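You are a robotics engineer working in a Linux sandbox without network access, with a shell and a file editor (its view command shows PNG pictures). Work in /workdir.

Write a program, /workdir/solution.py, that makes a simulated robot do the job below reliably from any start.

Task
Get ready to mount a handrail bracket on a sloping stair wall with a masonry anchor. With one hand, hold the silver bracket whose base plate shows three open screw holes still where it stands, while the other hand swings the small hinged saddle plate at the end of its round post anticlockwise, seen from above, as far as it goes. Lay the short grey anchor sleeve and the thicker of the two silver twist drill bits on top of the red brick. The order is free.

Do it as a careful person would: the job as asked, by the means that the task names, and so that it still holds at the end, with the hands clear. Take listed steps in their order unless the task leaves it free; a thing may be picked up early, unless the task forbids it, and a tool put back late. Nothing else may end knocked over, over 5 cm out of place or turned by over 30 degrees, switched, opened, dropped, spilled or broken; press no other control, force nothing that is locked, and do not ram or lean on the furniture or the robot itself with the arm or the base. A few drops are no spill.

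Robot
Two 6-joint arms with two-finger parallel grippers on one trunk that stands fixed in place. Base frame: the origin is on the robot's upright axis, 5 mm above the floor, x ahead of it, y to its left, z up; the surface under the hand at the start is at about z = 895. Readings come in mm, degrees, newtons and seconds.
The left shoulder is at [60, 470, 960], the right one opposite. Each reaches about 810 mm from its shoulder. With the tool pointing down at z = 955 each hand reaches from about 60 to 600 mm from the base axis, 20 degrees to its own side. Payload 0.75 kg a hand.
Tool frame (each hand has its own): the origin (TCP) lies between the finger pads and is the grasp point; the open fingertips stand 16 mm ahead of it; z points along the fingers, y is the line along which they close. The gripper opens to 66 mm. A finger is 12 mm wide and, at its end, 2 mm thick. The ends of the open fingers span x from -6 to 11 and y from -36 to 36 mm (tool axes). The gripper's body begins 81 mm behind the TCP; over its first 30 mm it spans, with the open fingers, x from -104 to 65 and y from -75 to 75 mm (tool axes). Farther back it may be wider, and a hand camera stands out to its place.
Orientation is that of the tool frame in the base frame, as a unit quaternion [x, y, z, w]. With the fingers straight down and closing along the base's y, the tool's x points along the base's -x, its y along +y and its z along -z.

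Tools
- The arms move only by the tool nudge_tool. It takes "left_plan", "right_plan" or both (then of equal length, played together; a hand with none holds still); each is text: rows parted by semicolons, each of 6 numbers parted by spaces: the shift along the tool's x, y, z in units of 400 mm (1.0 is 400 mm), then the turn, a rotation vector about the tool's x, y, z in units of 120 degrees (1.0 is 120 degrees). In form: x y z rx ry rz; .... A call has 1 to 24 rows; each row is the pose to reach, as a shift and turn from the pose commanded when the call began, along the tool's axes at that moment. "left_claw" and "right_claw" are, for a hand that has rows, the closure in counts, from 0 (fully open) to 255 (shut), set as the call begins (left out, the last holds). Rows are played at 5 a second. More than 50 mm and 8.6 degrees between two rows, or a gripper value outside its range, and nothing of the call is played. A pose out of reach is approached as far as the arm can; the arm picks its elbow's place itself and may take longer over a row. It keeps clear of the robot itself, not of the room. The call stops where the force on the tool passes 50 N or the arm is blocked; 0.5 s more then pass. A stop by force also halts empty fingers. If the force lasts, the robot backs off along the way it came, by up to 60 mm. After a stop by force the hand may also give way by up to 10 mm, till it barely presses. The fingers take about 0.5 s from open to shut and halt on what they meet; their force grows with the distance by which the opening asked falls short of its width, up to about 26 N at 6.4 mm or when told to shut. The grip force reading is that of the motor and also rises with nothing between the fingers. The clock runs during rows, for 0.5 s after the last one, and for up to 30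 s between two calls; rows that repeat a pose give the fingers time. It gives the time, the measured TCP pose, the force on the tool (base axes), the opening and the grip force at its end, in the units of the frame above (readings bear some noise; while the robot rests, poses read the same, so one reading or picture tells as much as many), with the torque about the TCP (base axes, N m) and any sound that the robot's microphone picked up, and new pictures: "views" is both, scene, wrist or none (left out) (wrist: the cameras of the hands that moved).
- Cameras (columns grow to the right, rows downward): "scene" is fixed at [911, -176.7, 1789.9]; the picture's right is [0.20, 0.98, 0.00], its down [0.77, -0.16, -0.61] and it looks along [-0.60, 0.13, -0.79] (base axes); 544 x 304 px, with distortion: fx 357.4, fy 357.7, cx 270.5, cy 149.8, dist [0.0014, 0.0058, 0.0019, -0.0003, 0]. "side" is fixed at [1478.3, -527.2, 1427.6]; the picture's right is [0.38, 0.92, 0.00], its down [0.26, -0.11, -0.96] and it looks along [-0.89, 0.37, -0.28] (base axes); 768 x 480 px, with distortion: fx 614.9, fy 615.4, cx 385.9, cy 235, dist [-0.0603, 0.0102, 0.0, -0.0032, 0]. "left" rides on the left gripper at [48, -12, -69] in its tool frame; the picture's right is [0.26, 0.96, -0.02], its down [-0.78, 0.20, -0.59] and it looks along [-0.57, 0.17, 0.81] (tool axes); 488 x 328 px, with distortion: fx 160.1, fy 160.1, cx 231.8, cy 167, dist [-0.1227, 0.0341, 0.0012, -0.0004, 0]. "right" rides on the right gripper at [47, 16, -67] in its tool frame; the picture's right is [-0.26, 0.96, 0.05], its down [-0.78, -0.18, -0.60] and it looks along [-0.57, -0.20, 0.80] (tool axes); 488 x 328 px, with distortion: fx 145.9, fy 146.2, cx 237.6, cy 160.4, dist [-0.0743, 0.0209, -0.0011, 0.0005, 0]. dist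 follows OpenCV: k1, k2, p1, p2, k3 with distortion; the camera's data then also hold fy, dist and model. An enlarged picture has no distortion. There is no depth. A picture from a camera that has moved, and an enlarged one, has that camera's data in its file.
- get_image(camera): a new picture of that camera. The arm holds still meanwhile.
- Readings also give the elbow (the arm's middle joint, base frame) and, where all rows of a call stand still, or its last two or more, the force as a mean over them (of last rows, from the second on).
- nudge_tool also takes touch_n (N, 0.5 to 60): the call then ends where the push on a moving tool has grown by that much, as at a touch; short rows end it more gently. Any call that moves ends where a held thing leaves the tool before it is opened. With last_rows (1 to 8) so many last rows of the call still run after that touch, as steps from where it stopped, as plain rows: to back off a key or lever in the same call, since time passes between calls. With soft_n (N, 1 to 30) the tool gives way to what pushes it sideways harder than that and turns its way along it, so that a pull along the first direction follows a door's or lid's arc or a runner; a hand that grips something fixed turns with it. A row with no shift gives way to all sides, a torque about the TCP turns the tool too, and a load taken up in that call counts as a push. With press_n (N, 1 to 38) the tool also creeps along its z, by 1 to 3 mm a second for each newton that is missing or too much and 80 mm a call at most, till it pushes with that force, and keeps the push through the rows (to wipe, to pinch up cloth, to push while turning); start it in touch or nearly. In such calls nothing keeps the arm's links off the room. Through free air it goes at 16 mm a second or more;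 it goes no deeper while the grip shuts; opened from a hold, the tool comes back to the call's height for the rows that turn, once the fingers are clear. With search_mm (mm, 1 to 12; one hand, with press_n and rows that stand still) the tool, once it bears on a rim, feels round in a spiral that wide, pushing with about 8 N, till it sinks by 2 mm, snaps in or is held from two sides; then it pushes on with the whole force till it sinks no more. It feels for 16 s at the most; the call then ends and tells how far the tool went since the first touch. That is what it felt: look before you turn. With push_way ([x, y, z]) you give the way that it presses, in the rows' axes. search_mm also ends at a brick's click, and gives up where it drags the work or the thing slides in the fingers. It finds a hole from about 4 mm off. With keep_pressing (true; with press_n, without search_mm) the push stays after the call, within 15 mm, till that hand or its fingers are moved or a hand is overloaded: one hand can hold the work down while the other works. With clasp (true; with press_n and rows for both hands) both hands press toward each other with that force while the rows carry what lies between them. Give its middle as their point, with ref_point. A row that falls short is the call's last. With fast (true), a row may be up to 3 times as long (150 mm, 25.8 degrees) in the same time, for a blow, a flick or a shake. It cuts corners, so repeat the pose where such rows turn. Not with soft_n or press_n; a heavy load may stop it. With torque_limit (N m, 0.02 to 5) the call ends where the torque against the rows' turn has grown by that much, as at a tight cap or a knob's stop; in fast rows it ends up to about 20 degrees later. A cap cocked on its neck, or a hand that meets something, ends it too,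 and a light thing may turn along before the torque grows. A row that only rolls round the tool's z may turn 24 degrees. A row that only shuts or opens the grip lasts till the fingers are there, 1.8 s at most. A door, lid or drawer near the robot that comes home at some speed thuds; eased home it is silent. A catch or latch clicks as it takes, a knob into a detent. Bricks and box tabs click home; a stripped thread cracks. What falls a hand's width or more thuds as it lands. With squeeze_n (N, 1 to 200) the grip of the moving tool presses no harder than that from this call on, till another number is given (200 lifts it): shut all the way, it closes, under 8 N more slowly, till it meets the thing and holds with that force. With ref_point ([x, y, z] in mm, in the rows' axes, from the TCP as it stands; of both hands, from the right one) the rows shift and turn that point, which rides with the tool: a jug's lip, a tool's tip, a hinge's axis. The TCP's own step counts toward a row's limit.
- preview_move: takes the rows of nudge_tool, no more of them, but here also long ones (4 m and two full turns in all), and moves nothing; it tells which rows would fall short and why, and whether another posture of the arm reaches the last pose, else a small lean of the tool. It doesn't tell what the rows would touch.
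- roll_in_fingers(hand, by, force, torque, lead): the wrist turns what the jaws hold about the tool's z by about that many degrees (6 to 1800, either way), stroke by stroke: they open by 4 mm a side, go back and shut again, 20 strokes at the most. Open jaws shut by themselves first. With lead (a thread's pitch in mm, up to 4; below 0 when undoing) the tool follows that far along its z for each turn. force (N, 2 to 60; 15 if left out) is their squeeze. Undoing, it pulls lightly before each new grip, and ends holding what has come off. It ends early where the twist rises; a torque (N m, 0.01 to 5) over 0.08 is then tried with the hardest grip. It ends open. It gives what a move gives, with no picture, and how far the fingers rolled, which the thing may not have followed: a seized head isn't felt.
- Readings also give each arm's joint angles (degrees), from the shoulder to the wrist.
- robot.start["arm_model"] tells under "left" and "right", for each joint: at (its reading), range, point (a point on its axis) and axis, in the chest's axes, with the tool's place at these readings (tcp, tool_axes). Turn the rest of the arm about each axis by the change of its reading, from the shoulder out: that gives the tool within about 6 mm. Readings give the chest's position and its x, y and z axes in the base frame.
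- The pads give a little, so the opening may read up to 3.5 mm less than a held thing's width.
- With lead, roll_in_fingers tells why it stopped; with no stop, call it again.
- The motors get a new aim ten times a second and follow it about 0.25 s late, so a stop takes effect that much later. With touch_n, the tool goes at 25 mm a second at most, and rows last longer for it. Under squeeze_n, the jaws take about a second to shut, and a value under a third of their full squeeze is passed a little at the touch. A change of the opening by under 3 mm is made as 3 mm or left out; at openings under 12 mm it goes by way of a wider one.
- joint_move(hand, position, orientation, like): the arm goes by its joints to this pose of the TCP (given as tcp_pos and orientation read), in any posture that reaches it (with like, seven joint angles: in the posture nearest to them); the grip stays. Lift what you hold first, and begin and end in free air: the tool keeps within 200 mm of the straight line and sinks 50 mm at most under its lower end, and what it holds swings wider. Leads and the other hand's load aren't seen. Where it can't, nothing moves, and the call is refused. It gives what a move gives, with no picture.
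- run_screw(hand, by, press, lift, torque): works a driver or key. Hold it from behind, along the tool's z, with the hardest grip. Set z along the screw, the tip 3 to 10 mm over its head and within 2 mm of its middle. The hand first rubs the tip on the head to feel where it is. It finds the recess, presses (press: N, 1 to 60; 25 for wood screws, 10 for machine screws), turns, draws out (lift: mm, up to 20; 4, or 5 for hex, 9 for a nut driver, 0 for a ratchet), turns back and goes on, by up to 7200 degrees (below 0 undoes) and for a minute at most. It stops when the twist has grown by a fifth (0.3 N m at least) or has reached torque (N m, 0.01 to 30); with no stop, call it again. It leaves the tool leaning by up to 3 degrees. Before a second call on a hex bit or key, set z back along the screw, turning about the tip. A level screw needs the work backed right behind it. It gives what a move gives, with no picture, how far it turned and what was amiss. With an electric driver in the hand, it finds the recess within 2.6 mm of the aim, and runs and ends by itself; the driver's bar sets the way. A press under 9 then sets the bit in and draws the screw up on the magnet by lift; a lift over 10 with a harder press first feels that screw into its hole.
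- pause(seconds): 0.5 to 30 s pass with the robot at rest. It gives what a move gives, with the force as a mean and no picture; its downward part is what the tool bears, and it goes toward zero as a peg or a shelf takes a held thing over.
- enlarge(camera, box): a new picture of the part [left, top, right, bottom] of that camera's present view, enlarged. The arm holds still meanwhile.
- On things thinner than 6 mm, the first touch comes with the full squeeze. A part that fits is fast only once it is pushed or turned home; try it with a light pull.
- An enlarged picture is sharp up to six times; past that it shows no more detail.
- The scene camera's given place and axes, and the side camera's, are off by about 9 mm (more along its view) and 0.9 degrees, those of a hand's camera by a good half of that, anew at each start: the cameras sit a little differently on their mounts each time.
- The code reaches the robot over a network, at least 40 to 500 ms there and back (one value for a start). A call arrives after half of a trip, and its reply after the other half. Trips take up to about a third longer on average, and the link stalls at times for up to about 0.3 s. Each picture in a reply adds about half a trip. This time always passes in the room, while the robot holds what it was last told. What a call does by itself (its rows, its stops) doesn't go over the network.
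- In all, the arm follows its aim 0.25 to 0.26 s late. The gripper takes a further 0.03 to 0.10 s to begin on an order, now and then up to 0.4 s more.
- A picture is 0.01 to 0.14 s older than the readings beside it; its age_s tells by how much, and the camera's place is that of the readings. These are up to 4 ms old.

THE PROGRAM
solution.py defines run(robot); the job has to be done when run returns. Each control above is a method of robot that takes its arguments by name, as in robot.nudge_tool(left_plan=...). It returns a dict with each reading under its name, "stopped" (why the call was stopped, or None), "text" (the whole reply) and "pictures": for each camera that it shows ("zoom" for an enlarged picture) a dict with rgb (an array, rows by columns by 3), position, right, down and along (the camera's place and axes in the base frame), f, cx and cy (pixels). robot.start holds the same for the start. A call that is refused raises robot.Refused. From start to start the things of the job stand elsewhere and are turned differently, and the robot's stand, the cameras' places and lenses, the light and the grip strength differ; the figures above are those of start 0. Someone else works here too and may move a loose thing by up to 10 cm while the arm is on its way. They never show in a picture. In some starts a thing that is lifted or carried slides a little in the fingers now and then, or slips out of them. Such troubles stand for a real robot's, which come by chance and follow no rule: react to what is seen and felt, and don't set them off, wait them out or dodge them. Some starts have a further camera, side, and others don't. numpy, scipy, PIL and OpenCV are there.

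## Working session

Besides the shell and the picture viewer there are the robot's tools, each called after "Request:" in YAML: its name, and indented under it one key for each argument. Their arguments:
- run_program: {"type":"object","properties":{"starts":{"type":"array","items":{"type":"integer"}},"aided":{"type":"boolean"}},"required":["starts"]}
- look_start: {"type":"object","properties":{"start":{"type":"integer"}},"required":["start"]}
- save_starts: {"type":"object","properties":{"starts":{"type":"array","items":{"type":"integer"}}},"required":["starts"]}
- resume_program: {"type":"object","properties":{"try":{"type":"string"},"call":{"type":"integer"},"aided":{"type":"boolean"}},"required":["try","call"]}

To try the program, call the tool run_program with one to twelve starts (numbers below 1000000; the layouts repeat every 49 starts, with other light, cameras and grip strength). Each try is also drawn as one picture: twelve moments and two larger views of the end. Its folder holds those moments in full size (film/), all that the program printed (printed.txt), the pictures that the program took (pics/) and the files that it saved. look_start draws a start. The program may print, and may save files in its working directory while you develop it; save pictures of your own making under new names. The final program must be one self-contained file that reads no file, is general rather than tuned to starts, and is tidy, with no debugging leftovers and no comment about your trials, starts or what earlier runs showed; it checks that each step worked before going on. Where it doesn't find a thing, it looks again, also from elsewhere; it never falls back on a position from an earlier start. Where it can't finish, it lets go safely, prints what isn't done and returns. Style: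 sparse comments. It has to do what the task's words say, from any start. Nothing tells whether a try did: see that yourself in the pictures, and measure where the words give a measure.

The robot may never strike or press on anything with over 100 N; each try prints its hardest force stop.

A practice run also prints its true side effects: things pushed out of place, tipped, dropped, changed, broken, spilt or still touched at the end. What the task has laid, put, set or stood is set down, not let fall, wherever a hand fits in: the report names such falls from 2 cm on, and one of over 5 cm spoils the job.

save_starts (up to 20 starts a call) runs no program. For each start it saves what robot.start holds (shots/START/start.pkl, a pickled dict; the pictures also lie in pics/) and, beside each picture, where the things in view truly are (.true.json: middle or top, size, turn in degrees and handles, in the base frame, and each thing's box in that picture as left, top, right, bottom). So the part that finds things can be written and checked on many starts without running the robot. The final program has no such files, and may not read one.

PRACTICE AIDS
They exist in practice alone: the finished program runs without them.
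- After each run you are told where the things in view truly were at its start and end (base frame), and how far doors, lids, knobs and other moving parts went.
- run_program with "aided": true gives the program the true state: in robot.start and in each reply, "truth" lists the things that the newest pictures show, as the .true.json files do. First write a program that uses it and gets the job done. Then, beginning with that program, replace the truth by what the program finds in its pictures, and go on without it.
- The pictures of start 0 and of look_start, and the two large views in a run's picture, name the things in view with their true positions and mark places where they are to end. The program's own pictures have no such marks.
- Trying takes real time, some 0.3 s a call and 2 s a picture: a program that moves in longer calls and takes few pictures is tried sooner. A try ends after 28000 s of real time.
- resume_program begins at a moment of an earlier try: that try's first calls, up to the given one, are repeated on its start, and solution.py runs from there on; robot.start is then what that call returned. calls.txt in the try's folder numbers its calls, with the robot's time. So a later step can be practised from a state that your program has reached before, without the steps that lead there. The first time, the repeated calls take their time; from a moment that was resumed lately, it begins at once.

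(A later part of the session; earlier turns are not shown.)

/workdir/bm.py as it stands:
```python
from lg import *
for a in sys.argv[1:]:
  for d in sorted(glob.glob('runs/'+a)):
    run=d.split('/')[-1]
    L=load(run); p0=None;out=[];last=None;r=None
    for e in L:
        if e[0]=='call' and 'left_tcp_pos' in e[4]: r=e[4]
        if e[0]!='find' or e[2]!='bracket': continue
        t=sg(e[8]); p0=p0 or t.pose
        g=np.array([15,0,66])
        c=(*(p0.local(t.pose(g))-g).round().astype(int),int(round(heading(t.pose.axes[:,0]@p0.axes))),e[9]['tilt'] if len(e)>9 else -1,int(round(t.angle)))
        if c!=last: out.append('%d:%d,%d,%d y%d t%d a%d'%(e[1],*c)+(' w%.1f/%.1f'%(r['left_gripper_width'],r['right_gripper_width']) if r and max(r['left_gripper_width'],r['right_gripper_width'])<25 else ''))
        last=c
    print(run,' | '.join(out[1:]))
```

Request:
run_program:
  starts: [36,29,16,7]
  aided: true

```text
start 36: the program ran to its end; ended at 568 s after 234 calls; force stops 0; side effects: bracket on the floor; bracket was pushed out of place; bracket was dropped, not set down; picture: runs/016_start36/film.png
truly, at the start (base frame, mm): bare handrail bracket middle [382.0, 203.0, 932.0], turned -139.0 degrees; bracket saddle middle [425.0, 153.0, 961.0], turned to -0.0 degrees (shut -40.0, open 40.0); lead anchor middle [497.0, 291.0, 899.0], turned -118.0 degrees; brick middle [657.0, 283.0, 927.0], turned 92.0 degrees; thick masonry bit middle [525.0, 264.0, 899.0], turned -34.0 degrees; drill speed slider middle [472.0, -352.0, 1138.0], slid to 0.0 (shut 0.0, open 12.0); hammer drill middle [479.0, -350.0, 1035.0], turned 108.0 degrees; drill direction switch middle [494.0, -345.0, 1075.0], slid to -0.0 (shut -5.0, open 5.0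); drill trigger middle [511.0, -340.0, 1057.0], slid to -0.0 (shut 0.0, open 8.0); drill mode collar middle [534.0, -332.0, 1105.0], turned to 45.0 degrees (shut 0.0, open 90.0); safety goggles middle [422.0, -553.0, 929.0], turned 103.0 degrees; drill chuck middle [565.0, -321.0, 1105.0], turned to 0.0 degrees (shut 0.0, open 150.0); pointed pan-head screw middle [494.0, 337.0, 899.0], turned 23.0 degrees; battery pack middle [501.0, -343.0, 920.0], turned 108.0 degrees; pack release button middle [556.0, -324.0, 914.0], turned to -0.0 degrees (shut 0.0, open 12.0); machine screw middle [566.0, 105.0, 899.0], turned 81.0 degrees
truly, at the end (base frame, mm): bare handrail bracket middle [284.0, 62.0, 14.0], turned 62.0 degrees; bracket saddle middle [329.0, 5.0, 10.0], turned to 0.0 degrees (shut -40.0, open 40.0); lead anchor middle [635.0, 242.0, 964.0], turned -159.0 degrees; brick middle [659.0, 282.0, 927.0], turned 92.0 degrees; thick masonry bit middle [650.0, 303.0, 964.0], turned -158.0 degrees; drill speed slider middle [472.0, -352.0, 1138.0], slid to 0.0 (shut 0.0, open 12.0); hammer drill middle [479.0, -350.0, 1035.0], turned 108.0 degrees; drill direction switch middle [494.0, -345.0, 1075.0], slid to -0.0 (shut -5.0, open 5.0); drill mode collar middle [534.0, -332.0, 1105.0], turned to 45.0 degrees (shut 0.0, open 90.0); drill trigger middle [511.0, -340.0, 1057.0], slid to -0.0 (shut 0.0, open 8.0); drill chuck middle [565.0, -321.0, 1105.0], turned to 0.0 degrees (shut 0.0, open 150.0); battery pack middle [501.0, -343.0, 920.0], turned 108.0 degrees; pointed pan-head screw middle [494.0, 337.0, 899.0], turned 23.0 degrees; safety goggles middle [422.0, -553.0, 929.0], turned 103.0 degrees; pack release button middle [556.0, -324.0, 914.0], turned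 to -0.0 degrees (shut 0.0, open 12.0)
truly, parts that move: bracket saddle turns from -40 (shut) to 40 (open) degrees: -0 at the start, -0 to -0 on the way, 0 at the end; drill speed slider slides from 0 (shut) to 12 (open) mm: 0 at the start, 0 to 0 on the way, 0 at the end; drill direction switch slides from -5 (shut) to 5 (open) mm: -0 at the start, -0 to -0 on the way, -0 at the end; drill trigger slides from 0 (shut) to 8 (open) mm: -0 at the start, -0 to -0 on the way, -0 at the end; drill mode collar turns from 0 (shut) to 90 (open) degrees: 45 at the start, 45 to 45 on the way, 45 at the end; drill chuck turns from 0 (shut) to 150 (open) degrees: 0 at the start, 0 to 0 on the way, 0 at the end; pack release button turns from 0 (shut) to 12 (open) degrees: -0 at the start, -0 to -0 on the way, -0 at the end; bracket saddle turns from -40 (shut) to 40 (open) degrees: 0 at the start, 0 to 0 on the way, 0 at the end
bracket: the right hand has no proper hold, at 10 mm
bracket: the bracket is nowhere in sight
bracket: the bracket is nowhere in sight
Not done: the saddle is not at its stop

start 29: the program ran to its end; ended at 253 s after 208 calls; force stops 0; side effects: none; picture: runs/016_start29/film.png
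truly, at the start (base frame, mm): bare handrail bracket middle [333.0, 98.0, 947.0], turned -155.0 degrees; bracket saddle middle [361.0, 37.0, 976.0], turned to -0.0 degrees (shut -40.0, open 40.0); lead anchor middle [474.0, 203.0, 914.0], turned -116.0 degrees; brick middle [635.0, 186.0, 942.0], turned 92.0 degrees; thick masonry bit middle [502.0, 177.0, 913.0], turned -32.0 degrees; pointed pan-head screw middle [469.0, 249.0, 914.0], turned 25.0 degrees; concrete screw middle [540.0, -107.0, 914.0], turned -71.0 degrees; concrete screw middle [541.0, -116.0, 914.0], turned -67.0 degrees; machine screw middle [541.0, -4.0, 913.0], turned 65.0 degrees; concrete screw middle [540.0, -126.0, 914.0], turned -63.0 degrees; machine screw middle [549.0, 19.0, 913.0], turned 83.0 degrees; thin masonry bit middle [543.0, -228.0, 912.0], turned -63.0 degrees; drill speed slider middle [460.0, -444.0, 1153.0], slid to 0.0 (shut 0.0, open 12.0); bracket cover plate middle [651.0, -100.0, 913.0], turned 6.0 degrees; hammer drill middle [466.0, -449.0, 1050.0], turned 52.0 degrees
truly, at the end (base frame, mm): bare handrail bracket middle [332.0, 96.0, 947.0], turned -152.0 degrees; bracket saddle middle [365.0, 40.0, 976.0], turned to 40.0 degrees (shut -40.0, open 40.0); lead anchor middle [621.0, 188.0, 979.0], turned 6.0 degrees; brick middle [635.0, 186.0, 942.0], turned 92.0 degrees; thick masonry bit middle [634.0, 211.0, 979.0], turned -180.0 degrees; drill speed slider middle [460.0, -444.0, 1153.0], slid to 0.0 (shut 0.0, open 12.0); hammer drill middle [466.0, -449.0, 1050.0], turned 52.0 degrees; drill trigger middle [493.0, -469.0, 1072.0], slid to -0.0 (shut 0.0, open 8.0); drill mode collar middle [512.0, -484.0, 1120.0], turned to 45.0 degrees (shut 0.0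, open 90.0); drill chuck middle [538.0, -504.0, 1120.0], turned to 0.0 degrees (shut 0.0, open 150.0); battery pack middle [484.0, -463.0, 934.0], turned 52.0 degrees; pointed pan-head screw middle [469.0, 249.0, 914.0], turned 25.0 degrees; thin masonry bit middle [543.0, -228.0, 912.0], turned -63.0 degrees
truly, parts that move: bracket saddle turns from -40 (shut) to 40 (open) degrees: -0 at the start, -0 to 40 on the way, 40 at the end; drill speed slider slides from 0 (shut) to 12 (open) mm: 0 at the start, 0 to 0 on the way, 0 at the end; drill trigger slides from 0 (shut) to 8 (open) mm: -0 at the start, -0 to -0 on the way, -0 at the end; drill mode collar turns from 0 (shut) to 90 (open) degrees: 45 at the start, 45 to 45 on the way, 45 at the end; drill chuck turns from 0 (shut) to 150 (open) degrees: 0 at the start, 0 to 0 on the way, 0 at the end

start 16: the program ran to its end; ended at 395 s after 350 calls; force stops 0; side effects: none; picture: runs/016_start16/film.png
truly, at the start (base frame, mm): bare handrail bracket middle [402.0, -89.0, 933.0], turned 116.0 degrees; bracket saddle middle [342.0, -118.0, 962.0], turned to -0.0 degrees (shut -40.0, open 40.0); lead anchor middle [485.0, 55.0, 901.0], turned -113.0 degrees; brick middle [630.0, 114.0, 929.0], turned 112.0 degrees; thick masonry bit middle [515.0, 30.0, 900.0], turned -29.0 degrees; pointed pan-head screw middle [478.0, 100.0, 901.0], turned 28.0 degrees; machine screw middle [563.0, -149.0, 900.0], turned 67.0 degrees; machine screw middle [569.0, -125.0, 900.0], turned 86.0 degrees; concrete screw middle [567.0, -252.0, 901.0], turned -68.0 degrees; concrete screw middle [569.0, -261.0, 901.0], turned -64.0 degrees; concrete screw middle [568.0, -270.0, 901.0], turned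 -60.0 degrees
truly, at the end (base frame, mm): bare handrail bracket middle [410.0, -76.0, 933.0], turned 120.0 degrees; bracket saddle middle [356.0, -112.0, 962.0], turned to 40.0 degrees (shut -40.0, open 40.0); lead anchor middle [588.0, 137.0, 966.0], turned -177.0 degrees; brick middle [629.0, 114.0, 929.0], turned 112.0 degrees; thick masonry bit middle [617.0, 123.0, 965.0], turned -1.0 degrees; drill speed slider middle [514.0, -584.0, 1139.0], slid to 0.0 (shut 0.0, open 12.0); blow-out pump middle [365.0, 500.0, 917.0], turned -175.0 degrees; hammer drill middle [519.0, -589.0, 1037.0], turned 43.0 degrees; drill direction switch middle [530.0, -600.0, 1077.0], slid to -0.0 (shut -5.0, open 5.0); drill trigger middle [542.0, -614.0, 1059.0], slid to -0.0 (shut 0.0, open 8.0); drill mode collar middle [558.0, -631.0, 1106.0], turned to 45.0 degrees (shut 0.0, open 90.0)
truly, parts that move: bracket saddle turns from -40 (shut) to 40 (open) degrees: -0 at the start, -0 to 40 on the way, 40 at the end; drill speed slider slides from 0 (shut) to 12 (open) mm: 0 at the start, 0 to 0 on the way, 0 at the end; drill direction switch slides from -5 (shut) to 5 (open) mm: -0 at the start, -0 to -0 on the way, -0 at the end; drill trigger slides from 0 (shut) to 8 (open) mm: -0 at the start, -0 to -0 on the way, -0 at the end; drill mode collar turns from 0 (shut) to 90 (open) degrees: 45 at the start, 45 to 45 on the way, 45 at the end
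thick drill bit: the left hand has no proper hold, at 0 mm
thick drill bit: the left hand has no proper hold, at 0 mm

start 7: the program ran to its end; ended at 364 s after 259 calls; force stops 0; side effects: none; picture: runs/016_start7/film.png
truly, at the start (base frame, mm): bare handrail bracket middle [368.0, 96.0, 945.0], turned 148.0 degrees; bracket saddle middle [333.0, 40.0, 974.0], turned to -0.0 degrees (shut -40.0, open 40.0); lead anchor middle [517.0, 235.0, 913.0], turned -113.0 degrees; brick middle [669.0, 219.0, 941.0], turned 94.0 degrees; thick masonry bit middle [547.0, 210.0, 912.0], turned -29.0 degrees; drill speed slider middle [536.0, -402.0, 1151.0], slid to 0.0 (shut 0.0, open 12.0); hammer drill middle [543.0, -398.0, 1049.0], turned 121.0 degrees; drill direction switch middle [556.0, -391.0, 1088.0], slid to -0.0 (shut -5.0, open 5.0); pointed pan-head screw middle [509.0, 280.0, 912.0], turned 29.0 degrees; drill trigger middle [572.0, -381.0, 1070.0], slid to -0.0 (shut 0.0, open 8.0); drill mode collar middle [592.0, -369.0, 1118.0], turned to 45.0 degrees (shut 0.0, open 90.0); drill chuck middle [620.0, -352.0, 1118.0], turned to 0.0 degrees (shut 0.0, open 150.0); battery pack middle [562.0, -387.0, 933.0], turned 121.0 degrees; safety goggles middle [524.0, -613.0, 944.0], turned 109.0 degrees; pack release button middle [612.0, -357.0, 928.0], turned to -0.0 degrees (shut 0.0, open 12.0); machine screw middle [603.0, 56.0, 912.0], turned 87.0 degrees
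truly, at the end (base frame, mm): bare handrail bracket middle [371.0, 96.0, 945.0], turned 142.0 degrees; bracket saddle middle [334.0, 43.0, 974.0], turned to 38.4 degrees (shut -40.0, open 40.0); lead anchor middle [632.0, 229.0, 978.0], turned -174.0 degrees; brick middle [669.0, 219.0, 941.0], turned 94.0 degrees; thick masonry bit middle [661.0, 220.0, 977.0], turned -176.0 degrees; drill speed slider middle [536.0, -402.0, 1151.0], slid to 0.0 (shut 0.0, open 12.0); hammer drill middle [543.0, -398.0, 1049.0], turned 121.0 degrees; drill direction switch middle [556.0, -391.0, 1088.0], slid to -0.0 (shut -5.0, open 5.0); drill trigger middle [572.0, -381.0, 1070.0], slid to -0.0 (shut 0.0, open 8.0); drill mode collar middle [592.0, -369.0, 1118.0], turned to 45.0 degrees (shut 0.0, open 90.0); drill chuck middle [620.0, -352.0, 1118.0], turned to 0.0 degrees (shut 0.0, open 150.0); pointed pan-head screw middle [509.0, 280.0, 912.0], turned 29.0 degrees; battery pack middle [562.0, -387.0, 933.0], turned 121.0 degrees
truly, parts that move: bracket saddle turns from -40 (shut) to 40 (open) degrees: -0 at the start, -0 to 38.4 on the way, 38.4 at the end; drill speed slider slides from 0 (shut) to 12 (open) mm: 0 at the start, 0 to 0 on the way, 0 at the end; drill direction switch slides from -5 (shut) to 5 (open) mm: -0 at the start, -0 to -0 on the way, -0 at the end; drill trigger slides from 0 (shut) to 8 (open) mm: -0 at the start, -0 to -0 on the way, -0 at the end; drill mode collar turns from 0 (shut) to 90 (open) degrees: 45 at the start, 45 to 45 on the way, 45 at the end; drill chuck turns from 0 (shut) to 150 (open) degrees: 0 at the start, 0 to 0 on the way, 0 at the end; pack release button turns from 0 (shut) to 12 (open) degrees: -0 at the start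, -0 to -0 on the way, -0 at the end
bracket: the right hand does not see the bracket where it was
bracket: the right hand does not see the bracket where it was
```

```bash
cd /workdir && python3 bm.py '016*'
```

```text
016_start16 27:-1,-5,0 y-2 t0 a0 | 50:-4,-7,-4 y4 t6 a34 | 69:-4,-7,-4 y4 t6 a40 | 78:-14,-6,0 y4 t0 a40
016_start29 57:1,-2,0 y3 t2 a40 | 67:0,-2,0 y3 t0 a40
016_start36 20:-6,3,0 y-1 t0 a0 | 37:137,-155,-951 y-159 t98 a0 | 71:820,-283,0 y-159 t98 a0 | 77:137,-155,-951 y-159 t98 a0 | 111:820,-283,0 y-159 t98 a0
016_start7 23:0,-1,0 y0 t0 a0 | 27:-1,-1,0 y0 t0 a0 | 31:0,-1,0 y0 t0 a0 | 37:-1,-1,0 y0 t0 a0 | 66:0,-1,0 y-1 t0 a0 | 95:-3,-4,7 y-2 t20 a38 | 107:-2,0,0 y-6 t0 a38 | 129:-2,1,0 y-6 t0 a38
```

```bash
cd /workdir && wc -l p*.py dev.py && cat p5_job.py
```

```text
  184 p1_geo.py
  501 p2_see.py
  310 p3_arm.py
  141 p4_plan.py
  280 p5_job.py
    9 pk.py
   93 dev.py
 1518 total
# The job

class Job:
    bench = [(x, y) for y in (0, 240, -240, 480, -480) for x in (400, 560)]
    attempts = 6

    def __init__(self, robot):
        self.cell = Cell(robot)
        self.troubles = (Trouble, robot.Refused)
        self.table = 895.0
        self.known = {}
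        self.swung = False
        self.left_at, self.laid = {}, {}
        self.goes, self.failures = Counter(), []

    # Looking

    def obstacles(self, but):
        return [(seen.pose, shape.solids) for shape, seen in self.known.items() if shape.bulky and shape is not but]

    def scan(self, camera, shape, centre, reach, height):
        """The thing within reach of a place, however it is turned, or None."""
        blockers = [(pose, solids, 3) for pose, solids in self.obstacles(shape) if camera is self.cell and shape.bulky]
        view = camera.view(around(centre + shape.middle, reach + shape.radius, shape.middle[2]), shape.detail, blockers)
        seen = view and shape.find(view, Sighting(Pose(centre)), reach, 180, height)
        return replace(seen, pose=seen.pose.level()) if seen and shape.confirms(view, seen) else None

    def look_out(self, shape, centre):
        """Search a part of the bench with the nearer hand's camera, from high above it."""
        arm = min(self.cell.arms, key=lambda one: size(one.linkage.shoulder - centre))
        self.park(self.cell.other(arm))
        for lean in range(0, -50, -6):
            axes = attitude(heading(arm.linkage.shoulder - centre), lean)
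            gaze = axes @ about_y(-16) @ Z
            pose = Pose.putting(LENS, centre + gaze * (self.table + 350 - centre[2]) / gaze[2], axes)
            if arm.linkage.strain(pose) < 1:
                self.travel(arm, pose)
                arm.calibrate()
                return self.scan(arm, shape, centre, 160, 8)
        return None

    def survey(self, shape, overview=True):
        """Find a thing on the bench with the scene camera, else from one lookout after another."""
        spots = [np.array([x, y, self.table]) for x, y in self.bench]
        if shape.bulky:
            areas = [(np.array([500, y, self.table]), 270, 1) for y in (50, -450, 550)]
        else:
            likely = [self.known[BRICK].pose.place - 140 * X] + ([self.left_at[shape]] if shape in self.left_at else [])
            likely = [np.r_[place[:2], self.table] for place in likely]
            spots = likely + sorted(spots, key=lambda spot: size(spot - likely[-1]))
            areas = [(place, 130, 8) for place in likely]
        overviews = (self.scan(self.cell, shape, *area) for area in areas if overview)
        for seen in chain(overviews, (self.look_out(shape, spot) for spot in spots)):
            if seen and not seen.on_red:
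                self.known[shape] = seen
                return seen
        raise Hopeless(f'the {shape.name} is nowhere in sight')

    def sight(self, arm, shape, guess, reach):
        """The thing as this hand's camera sees it, within reach of the guess."""
        view = arm.view(around(guess.pose(shape.middle), shape.radius + reach + 15, shape.middle[2] + 8), shape.detail, [])
        seen = view and shape.find(view, guess, reach, 4 + reach / 3, min(3 + reach / 5, 10))
        if not seen or seen.score < shape.least_score:
            raise Trouble(f'the {arm.side} hand does not see the {shape.name} where it was')
        return seen

    def align_scene(self, bracket):
        """Make the scene camera and the table's height agree with what a hand has seen from close by."""
        seen = self.scan(self.cell, BRACKET, bracket.place, 70, 1)
        if seen:
            self.cell.scene_error = self.cell.scene_error + bracket.place - seen.pose.place
        self.table = bracket.place[2]
        self.known[BRACKET] = Sighting(bracket, seen.angle if seen else BRACKET.stop)

    # Moving

    def hindrance(self, shape):
        """The cost of a hand's pose at this thing: for being near others, and for having failed before."""
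        def cost(pose, opening):
            gaps = [clearance(pose, hand_solids(opening), *obstacle) for obstacle in self.obstacles(shape)]
            repeats = sum(size(turn_of(pose.axes @ axes.T)) < 14 for thing, axes in self.failures if thing is shape)
            return 0.7 * repeats + 12 * sum(crowding(gap, -10, 26) for gap in gaps)
        return cost

    def travel(self, arm, goal, height=210):
        """Go over the clutter to a pose above the work."""
        for level in (height, 170, 130, 0):
            aloft = [pose.moved(max(self.table + min(level, height) - pose(TIP)[2], 0) * Z) for pose in (arm.pose, goal)]
            way = [arm.linkage.eased(pose) for pose in aloft + [goal]]
            if all(arm.path(a, b, 25) is not None for a, b in zip([arm.pose] + way, way)):
                for pose in way:
                    if not arm.near(pose, TIP, 10):
                        arm.go(pose, aloft=True)
                return
        raise Trouble(f'the {arm.side} arm finds no way to its goal')

    def park(self, arm):
        way = np.array([190, -0.3 * arm.linkage.shoulder[1], 0])
        place = (arm.linkage.shoulder + way) * [1, 1, 0] + (self.table + 300) * Z
        goal = Pose.putting(TIP, place, attitude(heading(-way), 0))
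        if size(arm.pose(TIP) - place) > 40:
            try:
                self.travel(arm, goal)
            except self.troubles:
                arm.swing_to(goal)

    def withdraw(self, arm):
        """Let go, back off from the work and park."""
        with suppress(*self.troubles):
            arm.release()
            if arm.pose(TIP)[2] < self.table + 100:
                arm.go(backed(arm.pose, 32, 10), 10)
        with suppress(*self.troubles):
            self.park(arm)
            if arm.opening < FULL_OPENING - 1:
                arm.grip(FULL_OPENING)

    def clear_away(self):
        for arm in self.cell.arms:
            self.withdraw(arm)

    def close_in(self, arm, shape, seen, hand, stages):
        """Approach a pose on a thing, looking again at each stage."""
        for back, rise, reach in stages:
            arm.settle(backed(seen.pose @ hand, back, rise), tolerance=1 + (back + rise) / 12)
            seen = self.sight(arm, shape, seen, reach)
        return seen

    # The saddle

    def swing_saddle(self, overview):
        self.survey(BRICK)
        bracket = self.survey(BRACKET, overview)
        holder, hold, turner, twist = plan_swing(self.cell.arms, bracket, self.hindrance(BRACKET))
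        self.park(turner)
        self.travel(holder, backed(bracket.pose @ hold, 50, 45))
        holder.calibrate()
        seen = self.sight(holder, BRACKET, bracket, 65)
        seen = self.close_in(holder, BRACKET, seen, hold, [(34, 16, 15), (12, 2, 8), (0, 0, 6)])
        holder.settle(seen.pose @ hold, POST_GRIP, 0.8)
        holder.clasp(12, 19)
        seen = replace(seen, pose=seen.pose.level())
        try:
            self.turn_saddle(holder, turner, twist, seen)
        finally:
            self.withdraw(turner)
        self.withdraw(holder)
        self.align_scene(seen.pose)
        if self.known[BRACKET].angle < BRACKET.stop - 12:
            raise Trouble('the saddle has not stayed at its stop')
        self.swung = True

    def turn_saddle(self, holder, turner, twist, seen):
        """Turn past the stop by the give of pads and wrists, and by more if a stiff hinge lags."""
        self.travel(turner, backed(seen.pose @ twist.at(seen.angle), 45, 25))
        turner.calibrate()
        seen = self.sight(turner, BRACKET, seen, 35)
        turner.grip(RIM_OPENING + 16, 1)
        seen = self.close_in(turner, BRACKET, seen, twist.at(seen.angle), [(20, 8, 15)])
        overturn = OVERTURN
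        while seen.angle < BRACKET.stop - 3:
            if overturn > OVERTURN + 12:
                raise Trouble('the saddle is short of its stop')
            holder.check_hold()
            turner.grip(RIM_OPENING, 1)
            near = self.close_in(turner, BRACKET, seen, twist.at(seen.angle), [(8, 4, 8), (0, 0, 6)])
            turner.settle(near.pose @ twist.at(seen.angle), TIP, 0.8)
            turner.clasp(0.6, 10)
            hinge = near.pose @ BRACKET.saddle(0)
            hand, swing = hinge.inverse() @ turner.pose, BRACKET.stop + overturn - max(seen.angle, twist.first)
            for angle in np.linspace(0, swing, int(swing / 10) + 2)[1:]:
                turner.go(hinge @ Pose(axes=about_z(angle)) @ hand)
            turner.release(RIM_OPENING)
            turner.go(backed(turner.pose, 16, 9), 10)
            turner.grip(RIM_OPENING + 16, 1)
            seen = self.sight(turner, BRACKET, replace(near, angle=BRACKET.stop), 15)
            overturn += np.clip(BRACKET.stop - seen.angle, 5, 10)

    # The rods

    def check_laid(self, rod):
        top = self.survey(BRICK).pose(BRICK.height * Z)
        seen = self.scan(self.cell, rod, top, 100, 8)
        if not (seen and seen.on_red) and size(self.left_at[rod] - top) < BRICK.radius:
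            seen = self.look_out(rod, top)
        if seen and seen.on_red:
            self.laid[rod] = seen.pose

    def lay(self, rod, overview):
        brick = self.survey(BRICK)
        place = self.survey(rod, overview)
        taken = [(brick.pose.inverse() @ pose, other.solids) for other, pose in self.laid.items()]
        arm, lean, hand = plan_pick(self.cell.arms, rod, place.pose, brick.pose, self.hindrance(rod), taken)
        self.park(self.cell.other(arm))
        self.pick(arm, rod, place, hand)
        source = arm.pose
        try:
            arm.go(source.moved(35 * Z), 8)
            self.carry(arm, rod, lean, brick, taken)
        finally:
            if arm.holds:
                self.travel(arm, source.moved(40 * Z), BRICK.height + 35)
                arm.set_down(source)
            self.left_at[rod] = arm.pose(TIP)

    def pick(self, arm, rod, place, hand):
        self.travel(arm, backed(place.pose @ hand, 60, 40))
        arm.calibrate()
        seen = self.sight(arm, rod, place, 50)
        seen, rise = self.straddle(arm, rod, seen, hand, [(40, 20, 15), (20, 10, 8)])
        # A wrong guess of the bench's height has shifted the rod along the line of sight.
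        gaze = backed(hand, 20, 10)(LENS)
        if abs(rise) * size(gaze[:2] / [2 + rod.length / 16, 2]) > gaze[2]:
            arm.go(backed(arm.pose, 0, 20), 10)
            self.straddle(arm, rod, replace(seen, pose=seen.pose.moved(rise * Z)), hand, [(20, 10, 15)])
        arm.clasp(rod.width - 4, rod.width + 3)

    def straddle(self, arm, rod, seen, hand, stages):
        """Set the fingertips down on both sides of a rod; gives the rod and how much higher the bench is than thought."""
        arm.grip(42, 1)
        seen = self.close_in(arm, rod, seen, hand, stages)
        goal = seen.pose @ hand
        arm.grip(rod.width + 9, 1)
        arm.settle(backed(goal, 0, 15))
        arm.touch_down(goal)
        return seen, (arm.pose(TIP) - goal(TIP))[2] - arm.opening / 2 * abs(goal.axes[2, 1])

    def carry(self, arm, rod, lean, brick, taken):
        for _ in range(4):
            _, hand = plan_laying(arm, rod, lean, brick.pose, taken)
            if hand is None:
                break
            self.travel(arm, backed(brick.pose @ hand, 0, 38), BRICK.height + 38)
            arm.check_hold()
            expected, brick = brick, self.sight(arm, BRICK, brick, 115)
            if size(brick.pose(hand.place) - expected.pose(hand.place)) < 22:
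                return arm.set_down(brick.pose @ hand)
        raise Trouble(f'the {arm.side} hand does not get to the brick')

    # The whole

    def attempt(self, shape):
        self.goes[shape] += 1
        overview = self.goes[shape] % 3 > 0
        try:
            if shape is BRACKET:
                self.swing_saddle(overview)
            else:
                self.lay(shape, overview)
        except self.troubles as trouble:
            print(f'{shape.name}: {trouble}')
            self.failures += [(shape, arm.pose.axes) for arm in self.cell.arms]
            self.goes[shape] += 2 * isinstance(trouble, Hopeless)
        self.clear_away()

    def undone(self):
        self.laid = {}
        for rod in self.left_at:
            with suppress(*self.troubles):
                self.check_laid(rod)
            self.clear_away()
        return [BRACKET] * (not self.swung) + [rod for rod in (BIT, SLEEVE) if rod not in self.laid]

    def work(self):
        """Do what can be done; gives the things that are left."""
        for arm in self.cell.arms:
            arm.calibrate()
        self.clear_away()
        while True:
            undone = self.undone()
            hopeful = [shape for shape in undone if self.goes[shape] < self.attempts]
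            if not hopeful:
                return undone
            self.attempt(hopeful[0])


def run(robot):
    for shape in Job(robot).work():
        print('Not done:', 'the saddle is not at its stop' if shape is BRACKET else f'the {shape.name} is not on the brick')
```

```bash
cd /workdir && cat p3_arm.py
```

```text
# The robot

class Linkage:
    """Waist, shoulder, elbow and a spherical wrist, for either arm in the right arm's signs."""
    used = [0, 1, 3, 4, 5, 6]
    straightest = 34
    flip = 80

    def __init__(self, start, side):
        model = start['arm_model'][side]
        mirror = np.sign(model['axis'][0][2])
        self.signs = np.array([mirror, 1, 1, mirror, 1, mirror])
        self.low, self.high = np.sort(np.array(model['range'])[self.used] * self.signs[:, None], axis=1).T
        self.low[2] = self.straightest
        at = np.array(model['at'])[self.used] * self.signs
        shoulder, elbow, wrist = (np.array(model['point'][i]) for i in (1, 3, 5))
        self.shoulder = shoulder + start['chest position']
        self.upper, self.fore, self.hand = size(elbow - shoulder), size(wrist - elbow), size(model['tcp'] - wrist)
        self.crank = heading((about_z(-at[0]) @ (elbow - shoulder))[[2, 0]]) - at[1]

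    def forward(self, q):
        waist = about_z(q[0])
        fore = waist @ about_y(q[1] + q[2])
        axes = fore @ about_z(q[3]) @ about_y(q[4]) @ about_z(q[5])
        elbow = self.shoulder + self.upper * (waist @ about_y(q[1] + self.crank))[:, 2]
        return Pose(elbow + self.fore * fore[:, 2] + self.hand * axes[:, 2], axes)

    def inverse(self, pose):
        wrist = pose(-self.hand * Z) - self.shoulder
        cosine = (wrist @ wrist - self.upper ** 2 - self.fore ** 2) / (2 * self.upper * self.fore)
        if abs(cosine) >= 1:
            return None
        bend = np.arccos(cosine)
        upper = heading([wrist[2], size(wrist[:2])]) - heading([self.upper + self.fore * cosine, self.fore * np.sin(bend)])
        q = [heading(wrist), upper - self.crank, np.degrees(bend) + self.crank]
        m = (about_z(q[0]) @ about_y(q[1] + q[2])).T @ pose.axes
        q = np.array(q + [heading(m[:2, 2]), heading([m[2, 2], size(m[:2, 2])]), heading([-m[2, 0], m[2, 1]])])
        return q if ((q >= self.low) & (q <= self.high)).all() else None

    def eased(self, pose):
        """The pose, leant about the fingertips towards the shoulder if that brings it within reach."""
        axis = unit(np.cross(self.shoulder - pose(TIP), pose.axes[:, 2]))
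        for angle in range(22):
            leant = Pose.putting(TIP, pose(TIP), turn(angle * axis) @ pose.axes)
            q = self.inverse(leant)
            if q is not None and q[2] > self.straightest + 3:
                return leant
        return pose

    def strain(self, *poses):
        """A cost that grows towards the joints' ends and the straight wrist; infinite out of reach or if the wrist flips."""
        joints = []
        for pose in poses:
            q = self.inverse(pose)
            if q is None or joints and np.abs(q - joints[-1]).max() > self.flip:
                return np.inf
            joints.append(q)
        q = np.array(joints)
        room = np.c_[np.minimum(q - self.low, self.high - q) - 5, q[:, 4] - 15, (115 - np.abs(q[:, 3])) / 2]
        return np.inf if room.min() < 0 else float((np.maximum(1 - room / 18, 0) ** 2).sum(1).max())

    def jacobian(self, q, point):
        here = self.forward(q)
        steps = [self.forward(q + d) for d in 0.01 * np.eye(6)]
        return np.column_stack([np.r_[s(point) - here(point), turn_of(s.axes @ here.axes.T)] for s in steps]) / 0.01


class Arm:
    # How far a joint's aim must swing over before the joint follows a reversal.
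    play = np.array([0.25, 1.5, 0.45, 0.15, 0.3, 0.15])

    def __init__(self, cell, side):
        self.cell, self.side = cell, side
        self.linkage = Linkage(cell.robot.start, side)
        picture = cell.robot.start['pictures'][side]
        self.camera = View(picture)
        self.mount = self.pose.inverse() @ Pose(self.camera.eye, self.camera.axes)
        self.lens_error, self.calibrated, self.load = np.zeros(3), False, None
        self.reset_aim()

    def reading(self, name):
        return self.cell.readings[f'{self.side}_{name}']

    @property
    def pose(self):
        return Pose(self.reading('tcp_pos'), Rotation.from_quat(self.reading('orientation')).as_matrix())

    @property
    def joints(self):
        return np.array(self.reading('joint angles'))[self.linkage.used] * self.linkage.signs

    @property
    def opening(self):
        return self.reading('gripper_width')

    def reset_aim(self):
        self.aim, self.way = self.joints, np.zeros(6)

    def rows(self, aims):
        origin = self.linkage.forward(self.aim).inverse()
        steps = [origin @ self.linkage.forward(q) for q in aims]
        return ';'.join(' '.join(f'{v:.6f}' for v in np.r_[s.place / 400, turn_of(s.axes) / 120]) for s in steps)

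    def send(self, aims, **options):
        for first in range(0, len(aims), 24):
            self.cell.play({self: aims[first:first + 24]}, **options)

    def turn_joints(self, changes):
        """Play a row for each change of the joints, taking up their play where they reverse."""
        aims = [self.aim]
        for change in changes:
            way = np.where(np.abs(change) > 0.05, np.sign(change), self.way)
            aims.append(aims[-1] + change + self.play * (way - self.way) / 2)
            self.way = way
        self.send(aims[1:])

    def path(self, start, goal, pace):
        """Joint angles along the fingertips' straight way between two poses, or None."""
        first, last = self.linkage.inverse(start), self.linkage.inverse(self.linkage.eased(goal))
        if last is None:
            return None
        first = self.joints if first is None else first
        rows = int(max(size(goal(TIP) - start(TIP)) / pace, size((last - first)[3:]) / 5.5)) + 1
        path = [first]
        for share in np.arange(1, rows + 1) / rows:
            axes = self.linkage.forward(first + share * (last - first)).axes
            q = self.linkage.inverse(Pose.putting(TIP, start(TIP) + share * (goal(TIP) - start(TIP)), axes))
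            if q is None or np.abs(q - path[-1]).max() > 25:
                return None
            path.append(q)

    def go(self, goal, pace=25.0, aloft=False):
        path = self.path(self.pose, goal, pace)
        if path is None or not aloft and np.ptp(path, axis=0).max() > self.linkage.flip:
            raise Trouble(f'the {self.side} arm has no way to its goal')
        self.turn_joints(np.vstack([np.diff(path, axis=0), np.zeros(6)]))

    def swing_to(self, goal):
        """Go by the joints, which also works from a stretched or odd posture."""
        joints = self.linkage.inverse(goal)
        like = np.insert(joints * self.linkage.signs, 2, 0)
        reply = self.cell.robot.joint_move(hand=self.side, position=goal.place.tolist(), like=like.tolist(),
                                           orientation=Rotation.from_matrix(goal.axes).as_quat().tolist())
        self.cell.readings.update(reply)
        self.reset_aim()
        if reply['stopped']:
            raise Trouble(f"a move fell short: {reply['stopped']}")
        self.aim = joints

    def edge(self, shift, axes, point=TIP):
        """One small step of a point of the hand; the other joints spare the stiff shoulder a reversal."""
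        jacobian = self.linkage.jacobian(self.joints, point)
        twist = turn_of(axes @ self.pose.axes.T)
        weights = np.array([1, 1, 1, 0.6, 0.6, 0.6])
        wanted = np.r_[shift, twist * min(1, 3 / max(size(twist), 1e-6))] * weights
        for free in (np.ones(6), np.array([1, 0, 1, 1, 1, 1])):
            j = jacobian * weights[:, None] * free
            change = np.linalg.solve(j.T @ j + 0.03 * np.eye(6), j.T @ wanted)
            if change[1] * self.way[1] >= 0 or abs(change[1]) > 1.2:
                break
        self.turn_joints([change])

    def near(self, goal, point, tolerance):
        twist = size(turn_of(goal.axes @ self.pose.axes.T))
        return size(goal(point) - self.pose(point)) < tolerance and twist < 2 + tolerance / 4

    def settle(self, goal, point=TIP, tolerance=1.2):
        goal = self.linkage.eased(goal)
        for _ in range(5):
            if self.near(goal, point, tolerance):
                return
            if self.near(goal, point, 11):
                self.edge(0.85 * (goal(point) - self.pose(point)), goal.axes, point)
            else:
                self.go(goal, 12)

    def grip(self, opening, rows=2, **options):
        claw = int(round(255 * (1 - opening / FULL_OPENING)))
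        self.send([self.aim] * rows, **{f'{self.side}_claw': claw}, **options)

    def clasp(self, thinnest, thickest):
        self.load = thinnest, thickest
        self.grip(0, squeeze_n=26)
        self.check_hold()

    @property
    def holds(self):
        return self.load is not None and self.load[0] < self.opening < self.load[1]

    def check_hold(self):
        if not self.holds:
            raise Trouble(f'the {self.side} hand has no proper hold, at {self.opening:.0f} mm')

    def release(self, opening=17):
        if self.load:
            self.load = None
            self.grip(FULL_OPENING if self.opening > 12 else opening)

    def touch_down(self, goal):
        """Lower the fingertips over their goal until they sink no more; gives the aim at the first touch."""
        goal = self.linkage.eased(goal)
        heights, aims = [np.inf] * 3, []
        while self.pose(TIP)[2] > goal(TIP)[2] - 22:
            heights.append(self.pose(TIP)[2])
            aims.append(self.aim)
            if heights[-4] - heights[-1] < 1.2:
                return aims[-4]
            sinking = heights[-2] - heights[-1] > 1
            self.edge((goal(TIP) - self.pose(TIP)) * [0.6, 0.6, 0] * sinking - 2.5 * Z, goal.axes if sinking else self.pose.axes)
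        raise Trouble('the hand met no surface')

    def set_down(self, goal):
        """Let go with the fingertips just off the surface, so that they do not drag it as they open."""
        self.settle(goal.moved(20 * Z), tolerance=3)
        self.send([self.touch_down(goal)])
        height = self.pose(TIP)[2] + 0.8 + 3 * abs(self.pose.axes[2, 1])
        for _ in range(10):
            if self.pose(TIP)[2] < height:
                self.edge(1.5 * Z, self.pose.axes)
        self.release()

    def view(self, points, detail, blockers):
        whole, lens = copy(self.camera), self.pose @ self.mount
        shift = self.pose.axes @ self.lens_error
        whole.eye, whole.axes = lens.place + shift, lens.axes
        picture = self.cell.enlarged(self.side, whole, points, detail)
        other = self.cell.other(self)
        hands = [(self.pose, fingers(round(self.opening)), 1), (other.pose, hand_solids(other.opening), 4)]
        return picture and View(picture, shift, hands + blockers, self.camera.cast)

    def calibrate(self):
        """Find the camera's true place on the hand from the open fingertips."""
        if self.calibrated:
            return
        tips = self.pose(FINGERTIPS.outline(None, 0)[0])
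        view = self.view(np.vstack([around(tip, 14, 14) for tip in tips]), 0, [])
        view.blockers = []
        error = FINGERTIPS.lens_error(view, self.pose)
        if error is not None:
            self.lens_error, self.calibrated = error, True


class Cell:
    """The robot with its latest readings and its cameras."""

    def __init__(self, robot):
        self.robot = robot
        self.readings = dict(robot.start)
        self.arms = [Arm(self, side) for side in ('left', 'right')]
        self.scene = View(robot.start['pictures']['scene'])
        self.scene_error = np.zeros(3)

    def other(self, arm):
        return self.arms[arm is self.arms[0]]

    def play(self, aims, **options):
        """Play each arm's joint aims as rows, together."""
        reply = self.robot.nudge_tool(**{f'{arm.side}_plan': arm.rows(rows) for arm, rows in aims.items()}, **options)
        self.readings.update(reply)
        for arm, rows in aims.items():
            arm.aim = rows[-1]
        if reply['stopped'] or 'out of reach' in reply['text']:
            for arm in aims:
                arm.reset_aim()
            raise Trouble(f"a move fell short: {reply['stopped'] or 'out of reach'}")

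    def enlarged(self, name, whole, points, detail):
        """A picture of these points with about detail pixels a mm, joined from tiles; None if they are out of view."""
        pixels = whole.project(points)
        low, high = np.maximum(pixels.min(0), 0), np.minimum(pixels.max(0), whole.shape)
        if (high - low).min() < 8:
            return None
        zoom = min(detail / whole.scale(points.mean(0)), 6)
        counts = np.ceil((high - low) * zoom / whole.shape - 0.15).clip(1).astype(int)
        step = (high - low) / counts
        tiles = []
        for index in np.array(list(np.ndindex(*counts))):
            box = np.r_[low + step * index - 3, low + step * (index + 1) + 3].clip(0, np.tile(whole.shape, 2))
            tiles.append(self.robot.enlarge(camera=name, box=[int(v) for v in box])['pictures']['zoom'])
        return stitched(tiles)

    def view(self, points, detail, blockers):
        picture = self.enlarged('scene', self.scene, points - self.scene_error, detail)
        hands = [(arm.pose, hand_solids(arm.opening), 5) for arm in self.arms]
        return picture and View(picture, self.scene_error, hands + blockers, self.scene.cast)


def stitched(tiles):
    """One picture from overlapping tiles, blended since each has an exposure of its own."""
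    if len(tiles) == 1:
        return tiles[0]
    focal = tiles[0]['f']
    frames = [(np.array([[0, 0], t['rgb'].shape[1::-1]]) - [t['cx'], t['cy']]) * focal / t['f'] for t in tiles]
    low, high = np.vstack(frames).min(0), np.vstack(frames).max(0)
    total = 30 * np.append(np.median([tile['rgb'][::9, ::9] for tile in tiles], axis=(0, 1, 2)), 1).astype(np.float32)
    for tile, frame in zip(tiles, frames):
        rows, columns = (np.minimum(np.arange(n), np.arange(n)[::-1]) for n in tile['rgb'].shape[:2])
        weight = np.minimum.outer(rows, columns)[..., None].astype(np.float32) ** 2
        place = np.column_stack([np.eye(2) * focal / tile['f'], frame[0] - low])
        total = total + cv2.warpAffine(np.dstack([tile['rgb'] * weight, weight]), place, (high - low).astype(int))
    return dict(tiles[0], rgb=total[..., :3] / total[..., 3:], cx=-low[0], cy=-low[1])


def around(centre, radius, height=0.0):
    """Points on a level ring, and on its copies above and below."""
    ring = arc(centre, radius * X, radius * Y, np.arange(0, 360, 30))[0]
    return np.vstack([ring - height * Z, ring + height * Z])
```

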